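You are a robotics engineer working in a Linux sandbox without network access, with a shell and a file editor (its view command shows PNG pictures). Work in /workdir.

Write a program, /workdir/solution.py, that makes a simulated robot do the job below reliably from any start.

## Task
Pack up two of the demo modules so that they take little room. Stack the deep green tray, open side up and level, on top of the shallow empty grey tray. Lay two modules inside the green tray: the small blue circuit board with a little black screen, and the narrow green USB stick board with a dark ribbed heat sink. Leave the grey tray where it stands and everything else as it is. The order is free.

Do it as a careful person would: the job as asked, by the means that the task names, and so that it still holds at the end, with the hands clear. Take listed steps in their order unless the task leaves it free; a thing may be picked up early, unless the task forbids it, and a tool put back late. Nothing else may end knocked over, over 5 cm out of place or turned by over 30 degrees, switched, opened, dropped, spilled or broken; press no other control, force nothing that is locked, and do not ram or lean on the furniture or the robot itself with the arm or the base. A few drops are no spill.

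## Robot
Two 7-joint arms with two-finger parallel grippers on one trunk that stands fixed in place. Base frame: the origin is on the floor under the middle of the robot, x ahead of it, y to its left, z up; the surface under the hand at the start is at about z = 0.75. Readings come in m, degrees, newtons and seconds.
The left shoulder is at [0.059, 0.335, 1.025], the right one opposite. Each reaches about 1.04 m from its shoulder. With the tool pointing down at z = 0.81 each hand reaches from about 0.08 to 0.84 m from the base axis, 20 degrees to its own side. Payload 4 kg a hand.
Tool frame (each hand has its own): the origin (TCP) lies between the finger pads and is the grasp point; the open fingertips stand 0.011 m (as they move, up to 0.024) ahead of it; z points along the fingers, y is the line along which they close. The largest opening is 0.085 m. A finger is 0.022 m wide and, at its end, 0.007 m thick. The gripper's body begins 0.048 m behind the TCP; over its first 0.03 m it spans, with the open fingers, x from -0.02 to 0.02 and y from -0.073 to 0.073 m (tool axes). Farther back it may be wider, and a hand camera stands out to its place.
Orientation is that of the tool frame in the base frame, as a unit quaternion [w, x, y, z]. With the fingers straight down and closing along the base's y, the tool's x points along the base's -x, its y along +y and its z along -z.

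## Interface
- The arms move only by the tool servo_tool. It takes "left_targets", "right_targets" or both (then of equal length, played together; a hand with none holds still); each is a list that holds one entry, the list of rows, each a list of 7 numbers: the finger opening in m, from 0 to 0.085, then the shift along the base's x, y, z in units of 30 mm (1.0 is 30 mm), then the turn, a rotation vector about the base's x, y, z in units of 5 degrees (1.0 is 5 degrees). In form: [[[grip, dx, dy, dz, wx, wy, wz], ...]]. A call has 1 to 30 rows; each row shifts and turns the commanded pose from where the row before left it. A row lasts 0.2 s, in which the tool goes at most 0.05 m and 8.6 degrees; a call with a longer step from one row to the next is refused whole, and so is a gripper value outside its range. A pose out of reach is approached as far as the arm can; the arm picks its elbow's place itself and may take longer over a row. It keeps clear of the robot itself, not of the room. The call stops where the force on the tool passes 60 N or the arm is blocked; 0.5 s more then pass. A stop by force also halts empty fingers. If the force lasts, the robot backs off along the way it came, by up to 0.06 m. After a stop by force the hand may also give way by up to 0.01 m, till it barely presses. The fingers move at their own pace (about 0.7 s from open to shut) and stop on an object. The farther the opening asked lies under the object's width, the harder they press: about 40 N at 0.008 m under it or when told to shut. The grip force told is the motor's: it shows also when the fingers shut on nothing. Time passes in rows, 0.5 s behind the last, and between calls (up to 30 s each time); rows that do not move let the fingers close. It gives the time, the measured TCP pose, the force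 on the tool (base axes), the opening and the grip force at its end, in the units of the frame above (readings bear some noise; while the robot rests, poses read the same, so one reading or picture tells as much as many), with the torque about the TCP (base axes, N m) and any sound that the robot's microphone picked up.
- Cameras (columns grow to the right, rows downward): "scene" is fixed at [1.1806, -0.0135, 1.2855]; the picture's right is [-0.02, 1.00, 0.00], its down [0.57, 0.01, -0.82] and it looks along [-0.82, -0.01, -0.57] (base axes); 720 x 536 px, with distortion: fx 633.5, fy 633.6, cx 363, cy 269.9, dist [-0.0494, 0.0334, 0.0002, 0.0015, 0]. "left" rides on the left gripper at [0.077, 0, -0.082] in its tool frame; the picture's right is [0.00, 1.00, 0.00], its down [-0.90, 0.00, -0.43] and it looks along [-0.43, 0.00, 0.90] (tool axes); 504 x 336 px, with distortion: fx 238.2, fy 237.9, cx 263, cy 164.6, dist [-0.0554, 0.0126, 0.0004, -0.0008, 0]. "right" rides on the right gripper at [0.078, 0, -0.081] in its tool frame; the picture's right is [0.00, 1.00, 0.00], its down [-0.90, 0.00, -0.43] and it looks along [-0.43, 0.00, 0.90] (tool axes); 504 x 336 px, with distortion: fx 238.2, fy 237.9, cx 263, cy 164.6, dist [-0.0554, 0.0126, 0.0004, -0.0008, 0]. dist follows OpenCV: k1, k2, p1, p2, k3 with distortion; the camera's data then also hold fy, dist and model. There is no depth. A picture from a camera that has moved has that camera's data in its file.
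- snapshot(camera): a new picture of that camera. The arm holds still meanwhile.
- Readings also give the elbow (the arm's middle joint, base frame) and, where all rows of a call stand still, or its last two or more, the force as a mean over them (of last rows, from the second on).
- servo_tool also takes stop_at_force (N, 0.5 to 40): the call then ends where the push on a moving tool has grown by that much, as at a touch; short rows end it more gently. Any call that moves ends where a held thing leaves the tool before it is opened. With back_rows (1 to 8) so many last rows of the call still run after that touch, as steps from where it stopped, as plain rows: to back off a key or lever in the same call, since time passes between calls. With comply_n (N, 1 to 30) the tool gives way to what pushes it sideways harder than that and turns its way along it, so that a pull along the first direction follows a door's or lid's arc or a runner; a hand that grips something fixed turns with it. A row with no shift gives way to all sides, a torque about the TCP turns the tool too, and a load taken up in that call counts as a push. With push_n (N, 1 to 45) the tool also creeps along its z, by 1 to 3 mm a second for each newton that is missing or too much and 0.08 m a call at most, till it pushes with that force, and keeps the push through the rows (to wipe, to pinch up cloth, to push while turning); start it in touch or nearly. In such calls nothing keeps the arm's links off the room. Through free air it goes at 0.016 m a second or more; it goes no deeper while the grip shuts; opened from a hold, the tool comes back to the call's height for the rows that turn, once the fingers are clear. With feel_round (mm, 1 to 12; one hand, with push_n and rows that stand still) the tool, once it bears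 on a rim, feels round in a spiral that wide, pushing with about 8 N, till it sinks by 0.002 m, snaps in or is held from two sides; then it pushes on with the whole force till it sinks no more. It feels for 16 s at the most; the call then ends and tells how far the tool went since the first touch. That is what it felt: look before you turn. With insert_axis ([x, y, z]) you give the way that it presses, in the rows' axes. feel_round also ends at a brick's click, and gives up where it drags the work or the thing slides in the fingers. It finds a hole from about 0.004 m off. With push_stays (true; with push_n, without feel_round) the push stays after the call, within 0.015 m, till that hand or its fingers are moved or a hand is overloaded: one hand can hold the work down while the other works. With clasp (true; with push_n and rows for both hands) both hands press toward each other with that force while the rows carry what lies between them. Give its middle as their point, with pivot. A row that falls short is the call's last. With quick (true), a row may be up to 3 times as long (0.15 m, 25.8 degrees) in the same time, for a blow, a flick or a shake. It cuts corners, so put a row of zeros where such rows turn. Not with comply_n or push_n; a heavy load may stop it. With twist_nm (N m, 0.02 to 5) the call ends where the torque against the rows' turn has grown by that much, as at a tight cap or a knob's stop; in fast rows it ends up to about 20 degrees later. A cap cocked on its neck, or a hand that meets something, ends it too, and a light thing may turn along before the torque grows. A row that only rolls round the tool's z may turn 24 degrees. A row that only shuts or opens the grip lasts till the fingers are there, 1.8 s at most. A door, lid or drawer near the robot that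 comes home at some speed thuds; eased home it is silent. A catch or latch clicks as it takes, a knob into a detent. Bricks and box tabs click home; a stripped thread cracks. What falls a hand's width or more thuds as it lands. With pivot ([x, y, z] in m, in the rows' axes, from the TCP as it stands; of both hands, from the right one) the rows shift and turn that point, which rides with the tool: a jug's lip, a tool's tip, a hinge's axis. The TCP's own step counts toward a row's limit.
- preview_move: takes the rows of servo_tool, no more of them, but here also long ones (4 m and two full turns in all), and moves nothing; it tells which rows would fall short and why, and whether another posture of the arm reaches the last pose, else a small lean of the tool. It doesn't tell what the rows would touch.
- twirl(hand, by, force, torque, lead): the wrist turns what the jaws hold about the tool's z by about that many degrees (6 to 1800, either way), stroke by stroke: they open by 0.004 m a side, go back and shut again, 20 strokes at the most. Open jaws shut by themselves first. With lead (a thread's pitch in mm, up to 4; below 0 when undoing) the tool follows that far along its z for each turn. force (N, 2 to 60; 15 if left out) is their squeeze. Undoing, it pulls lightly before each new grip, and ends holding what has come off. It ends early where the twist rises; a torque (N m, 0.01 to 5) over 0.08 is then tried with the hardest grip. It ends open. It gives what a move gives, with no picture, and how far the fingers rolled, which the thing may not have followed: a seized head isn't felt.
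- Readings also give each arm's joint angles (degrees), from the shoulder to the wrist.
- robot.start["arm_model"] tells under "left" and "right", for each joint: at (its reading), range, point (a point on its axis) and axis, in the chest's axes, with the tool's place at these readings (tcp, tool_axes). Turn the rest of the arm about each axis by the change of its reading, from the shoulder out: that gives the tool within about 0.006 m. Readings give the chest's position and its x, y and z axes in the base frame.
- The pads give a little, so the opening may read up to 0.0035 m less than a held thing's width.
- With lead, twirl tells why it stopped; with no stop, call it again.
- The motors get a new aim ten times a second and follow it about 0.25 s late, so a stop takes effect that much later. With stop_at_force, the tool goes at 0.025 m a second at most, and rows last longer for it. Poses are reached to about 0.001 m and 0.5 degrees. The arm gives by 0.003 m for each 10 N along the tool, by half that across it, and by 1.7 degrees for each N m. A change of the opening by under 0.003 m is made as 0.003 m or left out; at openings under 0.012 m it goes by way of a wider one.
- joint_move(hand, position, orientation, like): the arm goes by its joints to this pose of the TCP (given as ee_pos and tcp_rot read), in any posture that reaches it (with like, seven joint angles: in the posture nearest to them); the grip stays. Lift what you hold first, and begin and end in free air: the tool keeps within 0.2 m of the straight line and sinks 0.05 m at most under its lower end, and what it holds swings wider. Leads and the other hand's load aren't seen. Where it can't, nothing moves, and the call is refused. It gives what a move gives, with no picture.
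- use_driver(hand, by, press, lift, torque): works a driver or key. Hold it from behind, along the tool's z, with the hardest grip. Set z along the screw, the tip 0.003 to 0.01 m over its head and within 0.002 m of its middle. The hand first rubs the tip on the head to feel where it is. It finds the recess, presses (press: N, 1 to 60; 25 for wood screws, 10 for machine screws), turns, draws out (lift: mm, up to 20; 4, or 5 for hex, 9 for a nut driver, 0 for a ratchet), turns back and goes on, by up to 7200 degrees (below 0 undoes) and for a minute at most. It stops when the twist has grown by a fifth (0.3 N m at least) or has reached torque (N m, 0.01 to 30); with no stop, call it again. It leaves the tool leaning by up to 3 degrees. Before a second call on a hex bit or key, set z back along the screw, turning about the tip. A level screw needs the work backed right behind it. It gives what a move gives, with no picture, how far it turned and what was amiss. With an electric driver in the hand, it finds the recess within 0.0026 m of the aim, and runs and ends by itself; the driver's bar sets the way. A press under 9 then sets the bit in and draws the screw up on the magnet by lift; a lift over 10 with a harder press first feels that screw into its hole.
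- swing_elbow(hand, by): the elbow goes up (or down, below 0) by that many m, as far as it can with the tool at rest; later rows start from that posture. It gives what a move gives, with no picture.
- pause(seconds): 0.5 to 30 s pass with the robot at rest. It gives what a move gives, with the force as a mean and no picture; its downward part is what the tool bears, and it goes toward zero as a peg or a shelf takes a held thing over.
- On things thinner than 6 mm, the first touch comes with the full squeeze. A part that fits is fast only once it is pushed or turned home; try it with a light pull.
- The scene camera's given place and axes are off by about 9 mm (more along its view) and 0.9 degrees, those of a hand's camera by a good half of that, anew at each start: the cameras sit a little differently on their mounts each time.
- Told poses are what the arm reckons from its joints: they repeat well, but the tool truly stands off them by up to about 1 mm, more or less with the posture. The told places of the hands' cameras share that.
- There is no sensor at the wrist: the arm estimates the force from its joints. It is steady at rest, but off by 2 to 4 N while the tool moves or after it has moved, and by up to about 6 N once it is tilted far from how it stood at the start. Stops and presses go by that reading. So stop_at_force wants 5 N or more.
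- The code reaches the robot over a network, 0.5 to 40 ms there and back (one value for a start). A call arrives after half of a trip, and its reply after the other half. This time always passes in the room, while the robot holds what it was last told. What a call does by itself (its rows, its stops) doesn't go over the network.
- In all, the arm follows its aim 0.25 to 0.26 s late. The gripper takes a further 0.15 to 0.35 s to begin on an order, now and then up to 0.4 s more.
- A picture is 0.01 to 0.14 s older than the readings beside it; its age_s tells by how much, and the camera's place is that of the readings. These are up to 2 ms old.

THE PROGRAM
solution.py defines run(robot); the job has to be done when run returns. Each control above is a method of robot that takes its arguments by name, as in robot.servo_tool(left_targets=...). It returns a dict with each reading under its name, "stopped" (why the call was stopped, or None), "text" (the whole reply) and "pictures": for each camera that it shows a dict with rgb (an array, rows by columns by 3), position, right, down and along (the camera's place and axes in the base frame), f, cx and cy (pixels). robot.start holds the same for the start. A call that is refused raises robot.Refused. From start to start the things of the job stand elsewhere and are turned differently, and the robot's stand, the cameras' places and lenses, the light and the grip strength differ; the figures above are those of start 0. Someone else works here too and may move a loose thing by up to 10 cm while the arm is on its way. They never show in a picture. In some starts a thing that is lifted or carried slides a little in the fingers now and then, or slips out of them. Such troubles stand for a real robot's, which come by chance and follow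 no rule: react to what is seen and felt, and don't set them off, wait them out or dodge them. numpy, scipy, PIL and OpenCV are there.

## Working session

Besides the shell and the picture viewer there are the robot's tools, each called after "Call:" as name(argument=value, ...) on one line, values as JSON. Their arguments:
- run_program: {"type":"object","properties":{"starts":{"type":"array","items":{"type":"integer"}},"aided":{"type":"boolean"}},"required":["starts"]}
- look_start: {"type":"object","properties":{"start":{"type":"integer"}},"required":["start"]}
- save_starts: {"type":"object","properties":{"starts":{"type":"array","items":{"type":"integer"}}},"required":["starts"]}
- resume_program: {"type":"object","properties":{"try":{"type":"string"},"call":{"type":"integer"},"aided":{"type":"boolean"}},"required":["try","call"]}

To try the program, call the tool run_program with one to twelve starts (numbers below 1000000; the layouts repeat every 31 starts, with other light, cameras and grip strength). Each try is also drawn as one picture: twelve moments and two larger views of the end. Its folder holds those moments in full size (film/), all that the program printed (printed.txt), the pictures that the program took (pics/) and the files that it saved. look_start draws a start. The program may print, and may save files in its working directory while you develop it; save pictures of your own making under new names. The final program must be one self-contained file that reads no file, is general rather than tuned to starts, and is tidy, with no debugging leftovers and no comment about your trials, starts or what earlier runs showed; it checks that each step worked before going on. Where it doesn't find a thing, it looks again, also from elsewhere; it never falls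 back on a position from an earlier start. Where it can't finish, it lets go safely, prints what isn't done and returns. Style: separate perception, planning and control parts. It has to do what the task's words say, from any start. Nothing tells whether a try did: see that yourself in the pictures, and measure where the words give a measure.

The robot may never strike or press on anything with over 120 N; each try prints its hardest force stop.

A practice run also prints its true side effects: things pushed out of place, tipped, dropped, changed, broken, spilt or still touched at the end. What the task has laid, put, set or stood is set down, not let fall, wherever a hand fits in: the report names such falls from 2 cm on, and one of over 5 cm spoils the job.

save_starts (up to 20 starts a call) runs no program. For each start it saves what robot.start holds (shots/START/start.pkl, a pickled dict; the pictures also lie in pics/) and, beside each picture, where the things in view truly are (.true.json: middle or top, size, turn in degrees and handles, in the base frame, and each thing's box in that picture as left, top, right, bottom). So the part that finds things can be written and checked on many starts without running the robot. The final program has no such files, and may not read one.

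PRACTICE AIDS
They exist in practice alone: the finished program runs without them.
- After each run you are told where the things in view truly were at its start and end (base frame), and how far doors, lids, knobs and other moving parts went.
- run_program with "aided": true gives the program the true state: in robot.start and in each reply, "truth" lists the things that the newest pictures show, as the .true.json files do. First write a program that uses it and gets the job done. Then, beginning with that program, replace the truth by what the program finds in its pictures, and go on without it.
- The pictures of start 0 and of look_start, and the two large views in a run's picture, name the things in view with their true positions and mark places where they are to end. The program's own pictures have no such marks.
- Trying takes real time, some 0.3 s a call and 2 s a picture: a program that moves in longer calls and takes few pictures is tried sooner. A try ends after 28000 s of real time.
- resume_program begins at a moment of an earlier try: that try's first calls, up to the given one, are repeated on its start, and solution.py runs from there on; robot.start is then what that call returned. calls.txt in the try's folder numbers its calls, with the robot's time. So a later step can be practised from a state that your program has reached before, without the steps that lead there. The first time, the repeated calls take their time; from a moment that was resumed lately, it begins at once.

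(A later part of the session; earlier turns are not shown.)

Call:
run_program(starts=[433,434,435,436,437,438,439,440,441,442], aided=false)

```text
start 433: the program ran to its end; ended at 304 s after 273 calls; force stops 0; side effects: none; picture: runs/041_start433/film.png
truly, at the start (base frame, m): green dice tray middle [0.578, 0.316, 0.764], turned 84.0 degrees; grey plate tray middle [0.827, 0.14, 0.756], turned -172.0 degrees; blue signer board middle [0.721, 0.663, 0.759], turned -123.0 degrees; green dice tray top [0.578, 0.316, 0.752], turned 174.0 degrees; green stick miner middle [0.397, 0.621, 0.758], turned 45.0 degrees; orange opening pick middle [0.764, 0.547, 0.751], turned -139.0 degrees; clear usb dongle middle [0.767, 0.588, 0.755], turned 114.0 degrees; oblong blank backup plate middle [0.764, 0.626, 0.753], turned -172.0 degrees; black touchscreen wallet middle [0.78, 0.516, 0.756], turned -124.0 degrees; cased miner middle [0.709, 0.763, 0.772], turned -120.0 degrees; cased miner fan middle [0.719, 0.782, 0.784], turned to 0.0 degrees (shut 0.0, open 360.0); laminated guide board middle [0.443, 0.84, 0.752], turned -135.0 degrees; handwritten note card middle [0.83, 0.578, 0.751], turned -131.0 degrees; round power plug middle [0.844, 0.442, 0.755], turned 135.0 degrees; plain washer middle [0.86, 0.666, 0.752], turned -135.0 degrees; grey node computer middle [0.526, 0.94, 0.772], turned -137.0 degrees
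truly, at the end (base frame, m): green dice tray middle [0.827, 0.137, 0.776], turned 7.0 degrees; blue signer board middle [0.856, 0.122, 0.772], turned 99.0 degrees; green dice tray top [0.827, 0.137, 0.764], turned 97.0 degrees; green stick miner middle [0.799, 0.143, 0.772], turned 10.0 degrees
truly, parts that move: cased miner fan turns from 0 (shut) to 360 (open) degrees: 0 at the start, 0 to 0 on the way, 0 at the end; touchscreen wallet side button slides from 0 (shut) to 0 (open) mm: -0 at the start, -0 to -0 on the way, -0 at the end; wallet on key slides from 0 (shut) to 1 (open) mm: -0 at the start, -0 to -0 on the way, -0 at the end; bare miner board fan turns from 0 (shut) to 360 (open) degrees: 0 at the start, 0 to 0 on the way, 0 at the end; wallet ok key slides from 0 (shut) to 1 (open) mm: -0 at the start, -0 to -0 on the way, -0 at the end; wallet f key slides from 0 (shut) to 1 (open) mm: -0 at the start, -0 to -0 on the way, -0 at the end; signer select button slides from 0 (shut) to 0 (open) mm: -0 at the start, -0 to -0 on the way, -0 at the end; cased miner reset button slides from 0 (shut) to 1 (open) mm: -0 at the start, -0 to -0 on the way, -0 at the end
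Setback: the USB stick board slipped out of the fingers.
Setback: the green tray slipped out of the fingers.
Done: both modules lie in the green tray, which stands on the grey tray.

start 434: the program ran to its end; ended at 209 s after 173 calls; force stops 0; side effects: none; picture: runs/041_start434/film.png
truly, at the start (base frame, m): green dice tray middle [0.593, 0.003, 0.764], turned -175.0 degrees; grey plate tray middle [0.524, -0.145, 0.756], turned -90.0 degrees; blue signer board middle [0.765, -0.095, 0.759], turned -98.0 degrees; green dice tray top [0.593, 0.003, 0.752], turned -85.0 degrees; green stick miner middle [0.619, 0.158, 0.758], turned 0.0 degrees; black touchscreen wallet middle [0.816, -0.187, 0.756], turned -169.0 degrees; round power plug middle [0.809, -0.285, 0.755], turned 90.0 degrees; orange opening pick middle [0.827, -0.154, 0.751], turned 176.0 degrees; clear usb dongle middle [0.858, -0.127, 0.755], turned 68.0 degrees; laminated guide board middle [0.807, 0.28, 0.752], turned 180.0 degrees; oblong blank backup plate middle [0.883, -0.098, 0.753], turned 143.0 degrees; handwritten note card middle [0.895, -0.179, 0.751], turned -176.0 degrees
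truly, at the end (base frame, m): green dice tray middle [0.524, -0.145, 0.776], turned 179.0 degrees; blue signer board middle [0.547, -0.166, 0.772], turned -94.0 degrees; green dice tray top [0.524, -0.145, 0.764], turned -91.0 degrees; green stick miner middle [0.497, -0.162, 0.772], turned -3.0 degrees; signer select button middle [0.546, -0.189, 0.782], slid to -0.0 (shut 0.0, open 0.0); signer c key middle [0.543, -0.142, 0.78], slid to -0.0 (shut 0.0, open 0.0); signer b key middle [0.549, -0.143, 0.78], slid to -0.0 (shut 0.0, open 0.0); signer a key middle [0.556, -0.143, 0.78], slid to -0.0 (shut 0.0, open 0.0)
truly, parts that move: signer select button slides from 0 (shut) to 0 (open) mm: -0 at the start, -0 to -0 on the way, -0 at the end; cased miner fan turns from 0 (shut) to 360 (open) degrees: 0 at the start, 0 to 0 on the way, 0 at the end; touchscreen wallet side button slides from 0 (shut) to 0 (open) mm: -0 at the start, -0 to -0 on the way, -0 at the end; wallet on key slides from 0 (shut) to 1 (open) mm: -0 at the start, -0 to -0 on the way, -0 at the end; wallet ok key slides from 0 (shut) to 1 (open) mm: -0 at the start, -0 to -0 on the way, -0 at the end; wallet down key slides from 0 (shut) to 1 (open) mm: -0 at the start, -0 to -0 on the way, -0 at the end; wallet f key slides from 0 (shut) to 1 (open) mm: -0 at the start, -0 to -0 on the way, -0 at the end; cased miner reset button slides from 0 (shut) to 1 (open) mm: -0 at the start, -0 to -0 on the way, -0 at the end
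Done: both modules lie in the green tray, which stands on the grey tray.

start 435: the program ran to its end; ended at 390 s after 340 calls; force stops 0; side effects: none; picture: runs/041_start435/film.png
truly, at the start (base frame, m): green dice tray middle [0.642, -0.027, 0.764], turned 55.0 degrees; grey plate tray middle [0.602, -0.355, 0.756], turned -21.0 degrees; blue signer board middle [0.866, -0.062, 0.759], turned 16.0 degrees; green dice tray top [0.642, -0.027, 0.752], turned 145.0 degrees; green stick miner middle [0.669, 0.158, 0.758], turned 0.0 degrees; round power plug middle [0.86, -0.285, 0.755], turned 90.0 degrees; laminated guide board middle [0.857, 0.28, 0.752], turned 180.0 degrees
truly, at the end (base frame, m): green dice tray middle [0.603, -0.356, 0.776], turned -19.0 degrees; grey plate tray middle [0.602, -0.355, 0.756], turned -21.0 degrees; blue signer board middle [0.627, -0.339, 0.772], turned -20.0 degrees; green dice tray top [0.603, -0.356, 0.764], turned 71.0 degrees; green stick miner middle [0.578, -0.367, 0.772], turned -112.0 degrees; grey signer memory card middle [0.6, -0.329, 0.768], turned -110.0 degrees
truly, parts that move: wallet down key slides from 0 (shut) to 1 (open) mm: -0 at the start, -0 to -0 on the way, -0 at the end; wallet ok key slides from 0 (shut) to 1 (open) mm: -0 at the start, -0 to -0 on the way, -0 at the end; cased miner fan turns from 0 (shut) to 360 (open) degrees: 0 at the start, 0 to 0 on the way, 0 at the end; wallet on key slides from 0 (shut) to 1 (open) mm: -0 at the start, -0 to -0 on the way, -0 at the end; touchscreen wallet side button slides from 0 (shut) to 0 (open) mm: -0 at the start, -0 to -0 on the way, -0 at the end; wallet f key slides from 0 (shut) to 1 (open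) mm: -0 at the start, -0 to -0 on the way, -0 at the end; signer select button slides from 0 (shut) to 0 (open) mm: -0 at the start, -0 to -0 on the way, -0 at the end; cased miner reset button slides from 0 (shut) to 1 (open) mm: -0 at the start, -0 to -0 on the way, -0 at the end
Setback: the USB stick board slipped out of the fingers.
Setback: the USB stick board is not where it was.
Setback: the USB stick board slipped out of the fingers.
Setback: the green tray slipped out of the fingers.
Done: both modules lie in the green tray, which stands on the grey tray.

start 436: the program ran to its end; ended at 388 s after 319 calls; force stops 0; side effects: none; picture: runs/041_start436/film.png
truly, at the start (base frame, m): green dice tray middle [0.571, -0.083, 0.764], turned 27.0 degrees; grey plate tray middle [0.58, -0.326, 0.756], turned 165.0 degrees; blue signer board middle [0.838, 0.097, 0.759], turned -76.0 degrees; green dice tray top [0.571, -0.083, 0.752], turned 117.0 degrees; green stick miner middle [0.669, 0.258, 0.758], turned 0.0 degrees; laminated guide board middle [0.857, 0.38, 0.752], turned 180.0 degrees
truly, at the end (base frame, m): green dice tray middle [0.582, -0.325, 0.776], turned -15.0 degrees; blue signer board middle [0.593, -0.323, 0.772], turned -97.0 degrees; green dice tray top [0.582, -0.325, 0.764], turned 75.0 degrees; green stick miner middle [0.549, -0.326, 0.772], turned -19.0 degrees; signer select button middle [0.59, -0.346, 0.782], slid to -0.0 (shut 0.0, open 0.0); spray bottle middle [0.56, -0.725, 0.885], turned -90.0 degrees
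truly, parts that move: wallet down key slides from 0 (shut) to 1 (open) mm: -0 at the start, -0 to -0 on the way, -0 at the end; wallet ok key slides from 0 (shut) to 1 (open) mm: -0 at the start, -0 to -0 on the way, -0 at the end; cased miner fan turns from 0 (shut) to 360 (open) degrees: 0 at the start, 0 to 0 on the way, 0 at the end; wallet on key slides from 0 (shut) to 1 (open) mm: -0 at the start, -0 to -0 on the way, -0 at the end; wallet f key slides from 0 (shut) to 1 (open) mm: -0 at the start, -0 to -0 on the way, -0 at the end; touchscreen wallet side button slides from 0 (shut) to 0 (open) mm: -0 at the start, -0 to -0 on the way, -0 at the end; signer select button slides from 0 (shut) to 0 (open) mm: -0 at the start, -0 to -0 on the way, -0 at the end; cased miner reset button slides from 0 (shut) to 1 (open) mm: -0 at the start, -0 to -0 on the way, -0 at the end
Setback: the USB stick board is not where it was.
Setback: the USB stick board slipped out of the fingers.
Setback: the green tray slipped out of the fingers.
Done: both modules lie in the green tray, which stands on the grey tray.

start 437: the program ran to its end; ended at 235 s after 209 calls; force stops 0; side effects: none; picture: runs/041_start437/film.png
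truly, at the start (base frame, m): green dice tray middle [0.612, 0.006, 0.764], turned 79.0 degrees; grey plate tray middle [0.497, -0.218, 0.756], turned -120.0 degrees; blue signer board middle [0.76, 0.024, 0.759], turned 84.0 degrees; green dice tray top [0.612, 0.006, 0.752], turned 169.0 degrees; green stick miner middle [0.619, 0.208, 0.758], turned 0.0 degrees; round power plug middle [0.809, -0.235, 0.755], turned 90.0 degrees; touchscreen wallet side button middle [0.781, -0.107, 0.757], slid to -0.0 (shut 0.0, open 0.0); black touchscreen wallet middle [0.816, -0.137, 0.756], turned -169.0 degrees; orange opening pick middle [0.827, -0.104, 0.751], turned 176.0 degrees; white charging plug middle [0.811, -0.435, 0.754], turned 90.0 degrees; clear usb dongle middle [0.858, -0.077, 0.755], turned 68.0 degrees; handwritten note card middle [0.895, -0.129, 0.751], turned -176.0 degrees; round power lead middle [0.922, -0.281, 0.753]; chip card reader middle [0.8, -0.516, 0.771], turned 180.0 degrees; oblong blank backup plate middle [0.883, -0.048, 0.753], turned 143.0 degrees; white charging lead middle [0.922, -0.39, 0.753]
truly, at the end (base frame, m): green dice tray middle [0.496, -0.214, 0.776], turned 62.0 degrees; grey plate tray middle [0.497, -0.218, 0.756], turned -120.0 degrees; blue signer board middle [0.526, -0.208, 0.772], turned 61.0 degrees; green dice tray top [0.496, -0.214, 0.764], turned 152.0 degrees; green stick miner middle [0.467, -0.218, 0.772], turned -29.0 degrees; grey signer memory card middle [0.512, -0.232, 0.768], turned -29.0 degrees; spray bottle trigger middle [0.51, -0.738, 0.975], turned to -0.0 degrees (shut 0.0, open 20.0); spray bottle middle [0.51, -0.775, 0.885], turned -90.0 degrees
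truly, parts that move: touchscreen wallet side button slides from 0 (shut) to 0 (open) mm: -0 at the start, -0 to -0 on the way, -0 at the end; spray bottle trigger turns from 0 (shut) to 20 (open) degrees: -0 at the start, -0 to -0 on the way, -0 at the end; cased miner fan turns from 0 (shut) to 360 (open) degrees: 0 at the start, 0 to 0 on the way, 0 at the end; wallet on key slides from 0 (shut) to 1 (open) mm: -0 at the start, -0 to -0 on the way, -0 at the end; signer select button slides from 0 (shut) to 0 (open) mm: -0 at the start, -0 to -0 on the way, -0 at the end; cased miner reset button slides from 0 (shut) to 1 (open) mm: -0 at the start, -0 to -0 on the way, -0 at the end; cased miner page button slides from 0 (shut) to 1 (open) mm: -0 at the start, -0 to -0 on the way, -0 at the end; signer b key slides from 0 (shut) to 0 (open) mm: -0 at the start, -0 to -0 on the way, -0 at the end
Setback: the USB stick board is not where it was.
Done: both modules lie in the green tray, which stands on the grey tray.

start 438: the program ran to its end; ended at 250 s after 233 calls; force stops 0; side effects: none; picture: runs/041_start438/film.png
truly, at the start (base frame, m): green dice tray middle [0.585, 0.0, 0.764], turned 5.0 degrees; grey plate tray middle [0.713, -0.29, 0.756], turned -48.0 degrees; blue signer board middle [0.822, 0.137, 0.759], turned -173.0 degrees; green dice tray top [0.585, 0.0, 0.752], turned 95.0 degrees; green stick miner middle [0.669, 0.158, 0.758], turned 0.0 degrees; black touchscreen wallet middle [0.866, -0.187, 0.756], turned -169.0 degrees; orange opening pick middle [0.877, -0.154, 0.751], turned 176.0 degrees; round power plug middle [0.859, -0.285, 0.755], turned 90.0 degrees; grey signer memory card middle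 [0.85, 0.14, 0.755], turned 97.0 degrees; laminated guide board middle [0.857, 0.28, 0.752], turned 180.0 degrees; clear usb dongle middle [0.908, -0.127, 0.755], turned 68.0 degrees
truly, at the end (base frame, m): green dice tray middle [0.714, -0.292, 0.776], turned -48.0 degrees; blue signer board middle [0.748, -0.284, 0.772], turned 132.0 degrees; green dice tray top [0.714, -0.292, 0.764], turned 42.0 degrees; green stick miner middle [0.702, -0.311, 0.772], turned 42.0 degrees; spray bottle trigger middle [0.56, -0.788, 0.975], turned to -0.0 degrees (shut 0.0, open 20.0)
truly, parts that move: spray bottle trigger turns from 0 (shut) to 20 (open) degrees: -0 at the start, -0 to -0 on the way, -0 at the end; cased miner fan turns from 0 (shut) to 360 (open) degrees: 0 at the start, 0 to 0 on the way, 0 at the end; signer select button slides from 0 (shut) to 0 (open) mm: -0 at the start, -0 to -0 on the way, -0 at the end; cased miner reset button slides from 0 (shut) to 1 (open) mm: -0 at the start, -0 to -0 on the way, -0 at the end; touchscreen wallet side button slides from 0 (shut) to 0 (open) mm: -0 at the start, -0 to -0 on the way, -0 at the end; signer b key slides from 0 (shut) to 0 (open) mm: -0 at the start, -0 to -0 on the way, -0 at the end; signer c key slides from 0 (shut) to 0 (open) mm: -0 at the start, -0 to -0 on the way, -0 at the end; signer a key slides from 0 (shut) to 0 (open) mm: -0 at the start, -0 to -0 on the way, -0 at the end
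Setback: the green tray slipped out of the fingers.
Done: both modules lie in the green tray, which stands on the grey tray.

start 439: the program ran to its end; ended at 223 s after 188 calls; force stops 0; side effects: none; picture: runs/041_start439/film.png
truly, at the start (base frame, m): green dice tray middle [0.568, 0.023, 0.764], turned 172.0 degrees; grey plate tray middle [0.567, -0.218, 0.756], turned -138.0 degrees; blue signer board middle [0.855, 0.208, 0.759], turned 165.0 degrees; green dice tray top [0.568, 0.023, 0.752], turned -98.0 degrees; green stick miner middle [0.669, 0.258, 0.758], turned 0.0 degrees
truly, at the end (base frame, m): green dice tray middle [0.568, -0.216, 0.776], turned -138.0 degrees; blue signer board middle [0.565, -0.185, 0.772], turned -138.0 degrees; green dice tray top [0.568, -0.216, 0.764], turned -48.0 degrees; green stick miner middle [0.57, -0.25, 0.772], turned -53.0 degrees; signer select button middle [0.548, -0.2, 0.782], slid to -0.0 (shut 0.0, open 0.0); signer a key middle [0.587, -0.174, 0.78], slid to -0.0 (shut 0.0, open 0.0); signer b key middle [0.583, -0.17, 0.78], slid to -0.0 (shut 0.0, open 0.0); spray bottle middle [0.56, -0.725, 0.885], turned -90.0 degrees; signer c key middle [0.579, -0.165, 0.78], slid to -0.0 (shut 0.0, open 0.0); grey signer memory card middle [0.587, -0.166, 0.768], turned 132.0 degrees
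truly, parts that move: cased miner fan turns from 0 (shut) to 360 (open) degrees: 0 at the start, 0 to 0 on the way, 0 at the end; cased miner reset button slides from 0 (shut) to 1 (open) mm: -0 at the start, -0 to -0 on the way, -0 at the end; cased miner page button slides from 0 (shut) to 1 (open) mm: -0 at the start, -0 to -0 on the way, -0 at the end; touchscreen wallet side button slides from 0 (shut) to 0 (open) mm: -0 at the start, -0 to -0 on the way, -0 at the end; signer select button slides from 0 (shut) to 0 (open) mm: -0 at the start, -0 to -0 on the way, -0 at the end; signer b key slides from 0 (shut) to 0 (open) mm: -0 at the start, -0 to -0 on the way, -0 at the end; signer a key slides from 0 (shut) to 0 (open) mm: -0 at the start, -0 to -0 on the way, -0 at the end; signer c key slides from 0 (shut) to 0 (open) mm: -0 at the start, -0 to -0 on the way, -0 at the end
Done: both modules lie in the green tray, which stands on the grey tray.

start 440: the program ran to its end; ended at 229 s after 194 calls; force stops 0; side effects: none; picture: runs/041_start440/film.png
truly, at the start (base frame, m): green dice tray middle [0.657, 0.086, 0.764], turned 128.0 degrees; grey plate tray middle [0.711, -0.216, 0.756], turned -119.0 degrees; blue signer board middle [0.864, 0.099, 0.759], turned 102.0 degrees; green dice tray top [0.657, 0.086, 0.752], turned -142.0 degrees; green stick miner middle [0.719, 0.258, 0.758], turned 0.0 degrees; round power plug middle [0.909, -0.185, 0.755], turned 90.0 degrees; black touchscreen wallet middle [0.916, -0.087, 0.756], turned -169.0 degrees
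truly, at the end (base frame, m): green dice tray middle [0.711, -0.215, 0.776], turned 150.0 degrees; grey plate tray middle [0.711, -0.216, 0.756], turned -119.0 degrees; blue signer board middle [0.739, -0.207, 0.772], turned 151.0 degrees; green dice tray top [0.711, -0.215, 0.764], turned -120.0 degrees; green stick miner middle [0.683, -0.225, 0.772], turned -122.0 degrees; spray bottle middle [0.61, -0.725, 0.885], turned -90.0 degrees
truly, parts that move: cased miner fan turns from 0 (shut) to 360 (open) degrees: 0 at the start, 0 to 0 on the way, 0 at the end; signer select button slides from 0 (shut) to 0 (open) mm: -0 at the start, -0 to -0 on the way, -0 at the end; touchscreen wallet side button slides from 0 (shut) to 0 (open) mm: -0 at the start, -0 to -0 on the way, -0 at the end; cased miner reset button slides from 0 (shut) to 1 (open) mm: -0 at the start, -0 to -0 on the way, -0 at the end; cased miner page button slides from 0 (shut) to 1 (open) mm: -0 at the start, -0 to -0 on the way, -0 at the end; signer b key slides from 0 (shut) to 0 (open) mm: -0 at the start, -0 to -0 on the way, -0 at the end; signer a key slides from 0 (shut) to 0 (open) mm: -0 at the start, -0 to -0 on the way, -0 at the end; signer c key slides from 0 (shut) to 0 (open) mm: -0 at the start, -0 to -0 on the way, -0 at the end
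Done: both modules lie in the green tray, which stands on the grey tray.

start 441: the program ran to its end; ended at 230 s after 203 calls; force stops 0; side effects: none; picture: runs/041_start441/film.png
truly, at the start (base frame, m): green dice tray middle [0.603, 0.024, 0.764], turned 97.0 degrees; grey plate tray middle [0.637, -0.145, 0.756], turned 155.0 degrees; blue signer board middle [0.779, 0.117, 0.759], turned 177.0 degrees; green dice tray top [0.603, 0.024, 0.752], turned -173.0 degrees; green stick miner middle [0.619, 0.208, 0.758], turned 0.0 degrees
truly, at the end (base frame, m): green dice tray middle [0.636, -0.145, 0.776], turned 65.0 degrees; blue signer board middle [0.666, -0.128, 0.772], turned 156.0 degrees; green dice tray top [0.636, -0.145, 0.764], turned 155.0 degrees; green stick miner middle [0.635, -0.176, 0.772], turned 61.0 degrees; spray bottle middle [0.51, -0.775, 0.885], turned -90.0 degrees
truly, parts that move: centre punch tip slides from 0 (shut) to 12 (open) mm: -0 at the start, -0 to -0 on the way, -0 at the end; cased miner fan turns from 0 (shut) to 360 (open) degrees: 0 at the start, 0 to 0 on the way, 0 at the end; signer select button slides from 0 (shut) to 0 (open) mm: -0 at the start, -0 to -0 on the way, -0 at the end; touchscreen wallet side button slides from 0 (shut) to 0 (open) mm: -0 at the start, -0 to -0 on the way, -0 at the end; signer b key slides from 0 (shut) to 0 (open) mm: -0 at the start, -0 to -0 on the way, -0 at the end; signer c key slides from 0 (shut) to 0 (open) mm: -0 at the start, -0 to -0 on the way, -0 at the end; signer a key slides from 0 (shut) to 0 (open) mm: -0 at the start, -0 to -0 on the way, -0 at the end
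Setback: the USB stick board is not where it was.
Setback: the USB stick board slipped out of the fingers.
Done: both modules lie in the green tray, which stands on the grey tray.

start 442: the program ran to its end; ended at 384 s after 331 calls; force stops 0; side effects: none; picture: runs/041_start442/film.png
truly, at the start (base frame, m): green dice tray middle [0.557, 0.036, 0.764], turned 4.0 degrees; grey plate tray middle [0.553, -0.264, 0.756], turned 6.0 degrees; blue signer board middle [0.855, 0.216, 0.759], turned -108.0 degrees; green dice tray top [0.557, 0.036, 0.752], turned 94.0 degrees; green stick miner middle [0.669, 0.258, 0.758], turned 0.0 degrees; laminated guide board middle [0.857, 0.38, 0.752], turned 180.0 degrees; round power plug middle [0.859, -0.185, 0.755], turned 90.0 degrees; black touchscreen wallet middle [0.866, -0.087, 0.756], turned -169.0 degrees; orange opening pick middle [0.877, -0.054, 0.751], turned 176.0 degrees
truly, at the end (base frame, m): green dice tray middle [0.554, -0.265, 0.776], turned 6.0 degrees; grey plate tray middle [0.553, -0.264, 0.756], turned 6.0 degrees; blue signer board middle [0.579, -0.263, 0.772], turned -84.0 degrees; green dice tray top [0.554, -0.265, 0.764], turned 96.0 degrees; green stick miner middle [0.53, -0.259, 0.777], turned 6.0 degrees; spray bottle middle [0.56, -0.725, 0.885], turned -90.0 degrees
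truly, parts that move: centre punch tip slides from 0 (shut) to 12 (open) mm: -0 at the start, -0 to -0 on the way, -0 at the end; cased miner fan turns from 0 (shut) to 360 (open) degrees: 0 at the start, 0 to 0 on the way, 0 at the end; touchscreen wallet side button slides from 0 (shut) to 0 (open) mm: -0 at the start, -0 to -0 on the way, -0 at the end; signer select button slides from 0 (shut) to 0 (open) mm: -0 at the start, -0 to -0 on the way, -0 at the end; cased miner reset button slides from 0 (shut) to 1 (open) mm: -0 at the start, -0 to -0 on the way, -0 at the end; signer b key slides from 0 (shut) to 0 (open) mm: -0 at the start, -0 to -0 on the way, -0 at the end; signer c key slides from 0 (shut) to 0 (open) mm: -0 at the start, -0 to -0 on the way, -0 at the end; signer a key slides from 0 (shut) to 0 (open) mm: -0 at the start, -0 to -0 on the way, -0 at the end
Setback: the USB stick board slipped out of the fingers.
Setback: the USB stick board slipped out of the fingers.
Setback: the USB stick board slipped out of the fingers.
Done: both modules lie in the green tray, which stands on the grey tray.
```

View /workdir/runs/041_start442/film.png

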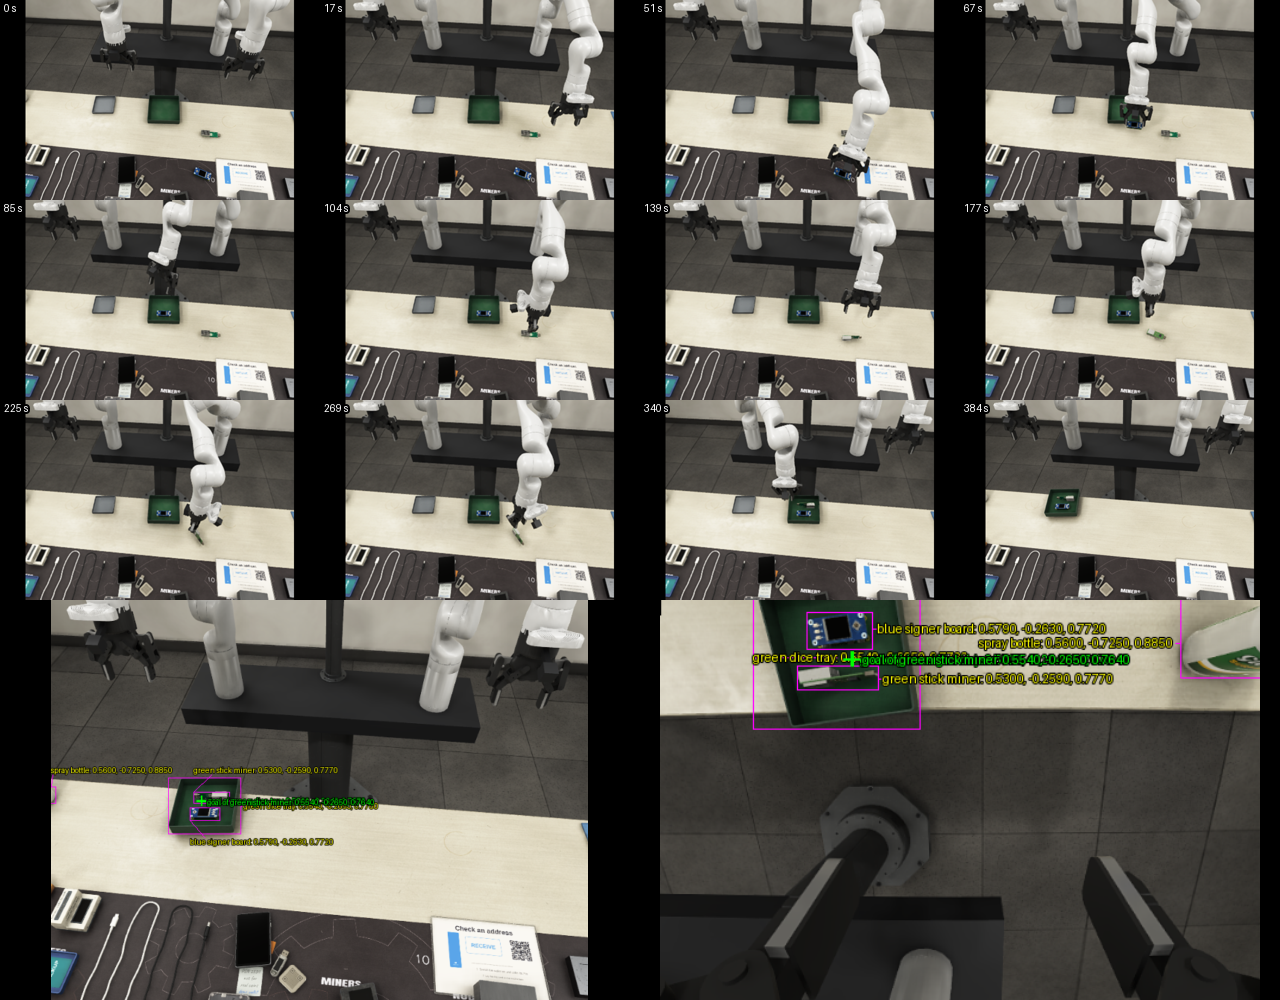

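View /workdir/runs/040_start428/film.png

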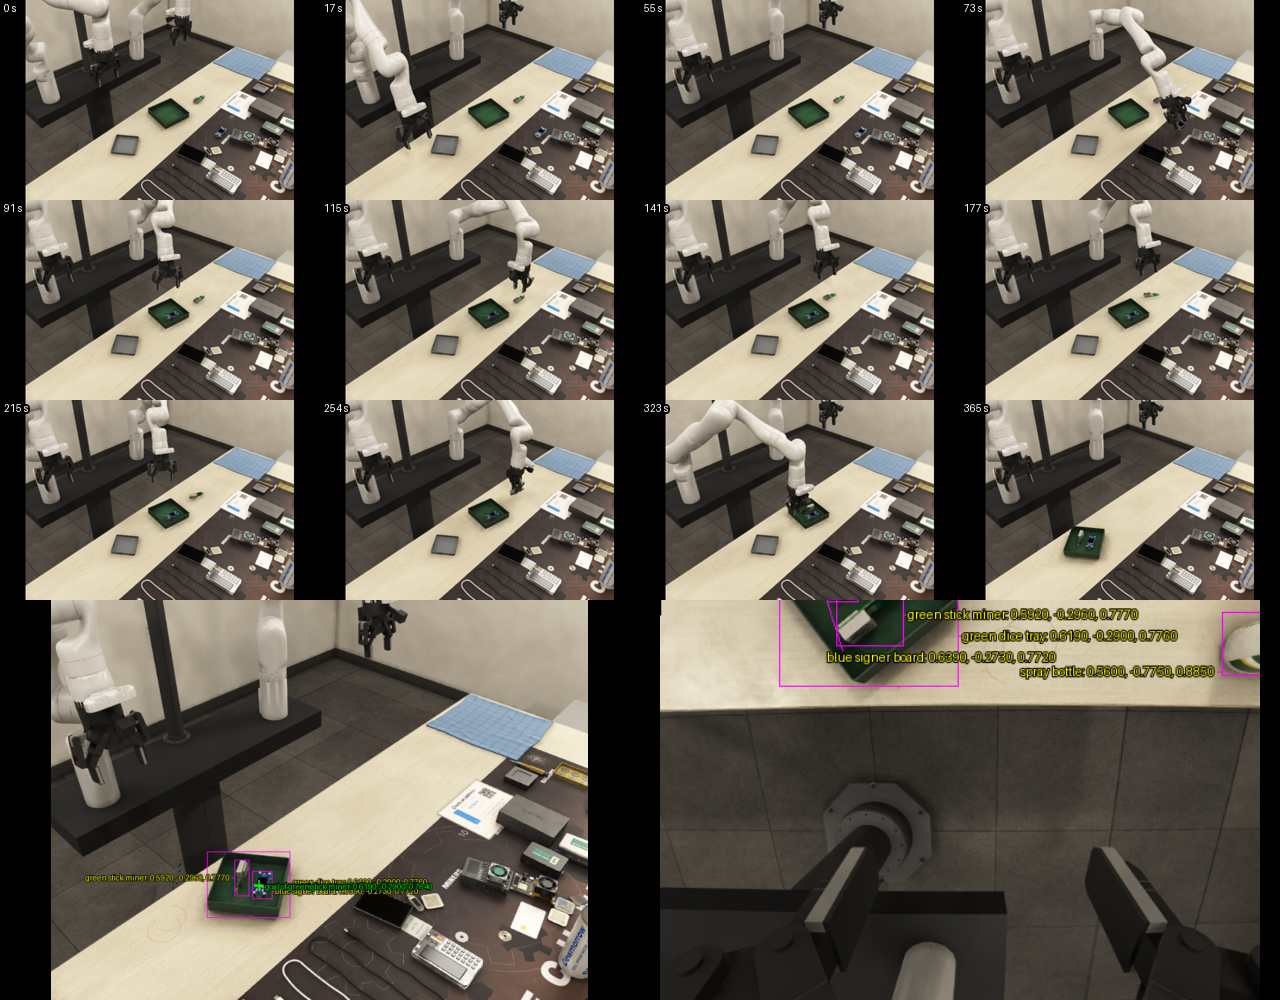

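```bash
cd /workdir && D="runs/039_* runs/040_* runs/041_*"; echo "tries: $(ls -d $D | wc -l)"; for d in $D; do cat $d/printed.txt; done | sort | uniq -c; echo "tries with a slip: $(for d in $D; do grep -l slipped $d/printed.txt; done | wc -l)"; for d in $D; do cmp -s solution.py $d/solution.py || echo "differs: $d"; done; grep -il "thud" $(for d in $D; do echo $d/calls.txt; done) | wc -l
```

```text
tries: 31
     31 Done: both modules lie in the green tray, which stands on the grey tray.
     12 Setback: the USB stick board is not where it was.
     14 Setback: the USB stick board slipped out of the fingers.
      6 Setback: the blue board slipped out of the fingers.
      6 Setback: the green tray slipped out of the fingers.
tries with a slip: 15
0
```

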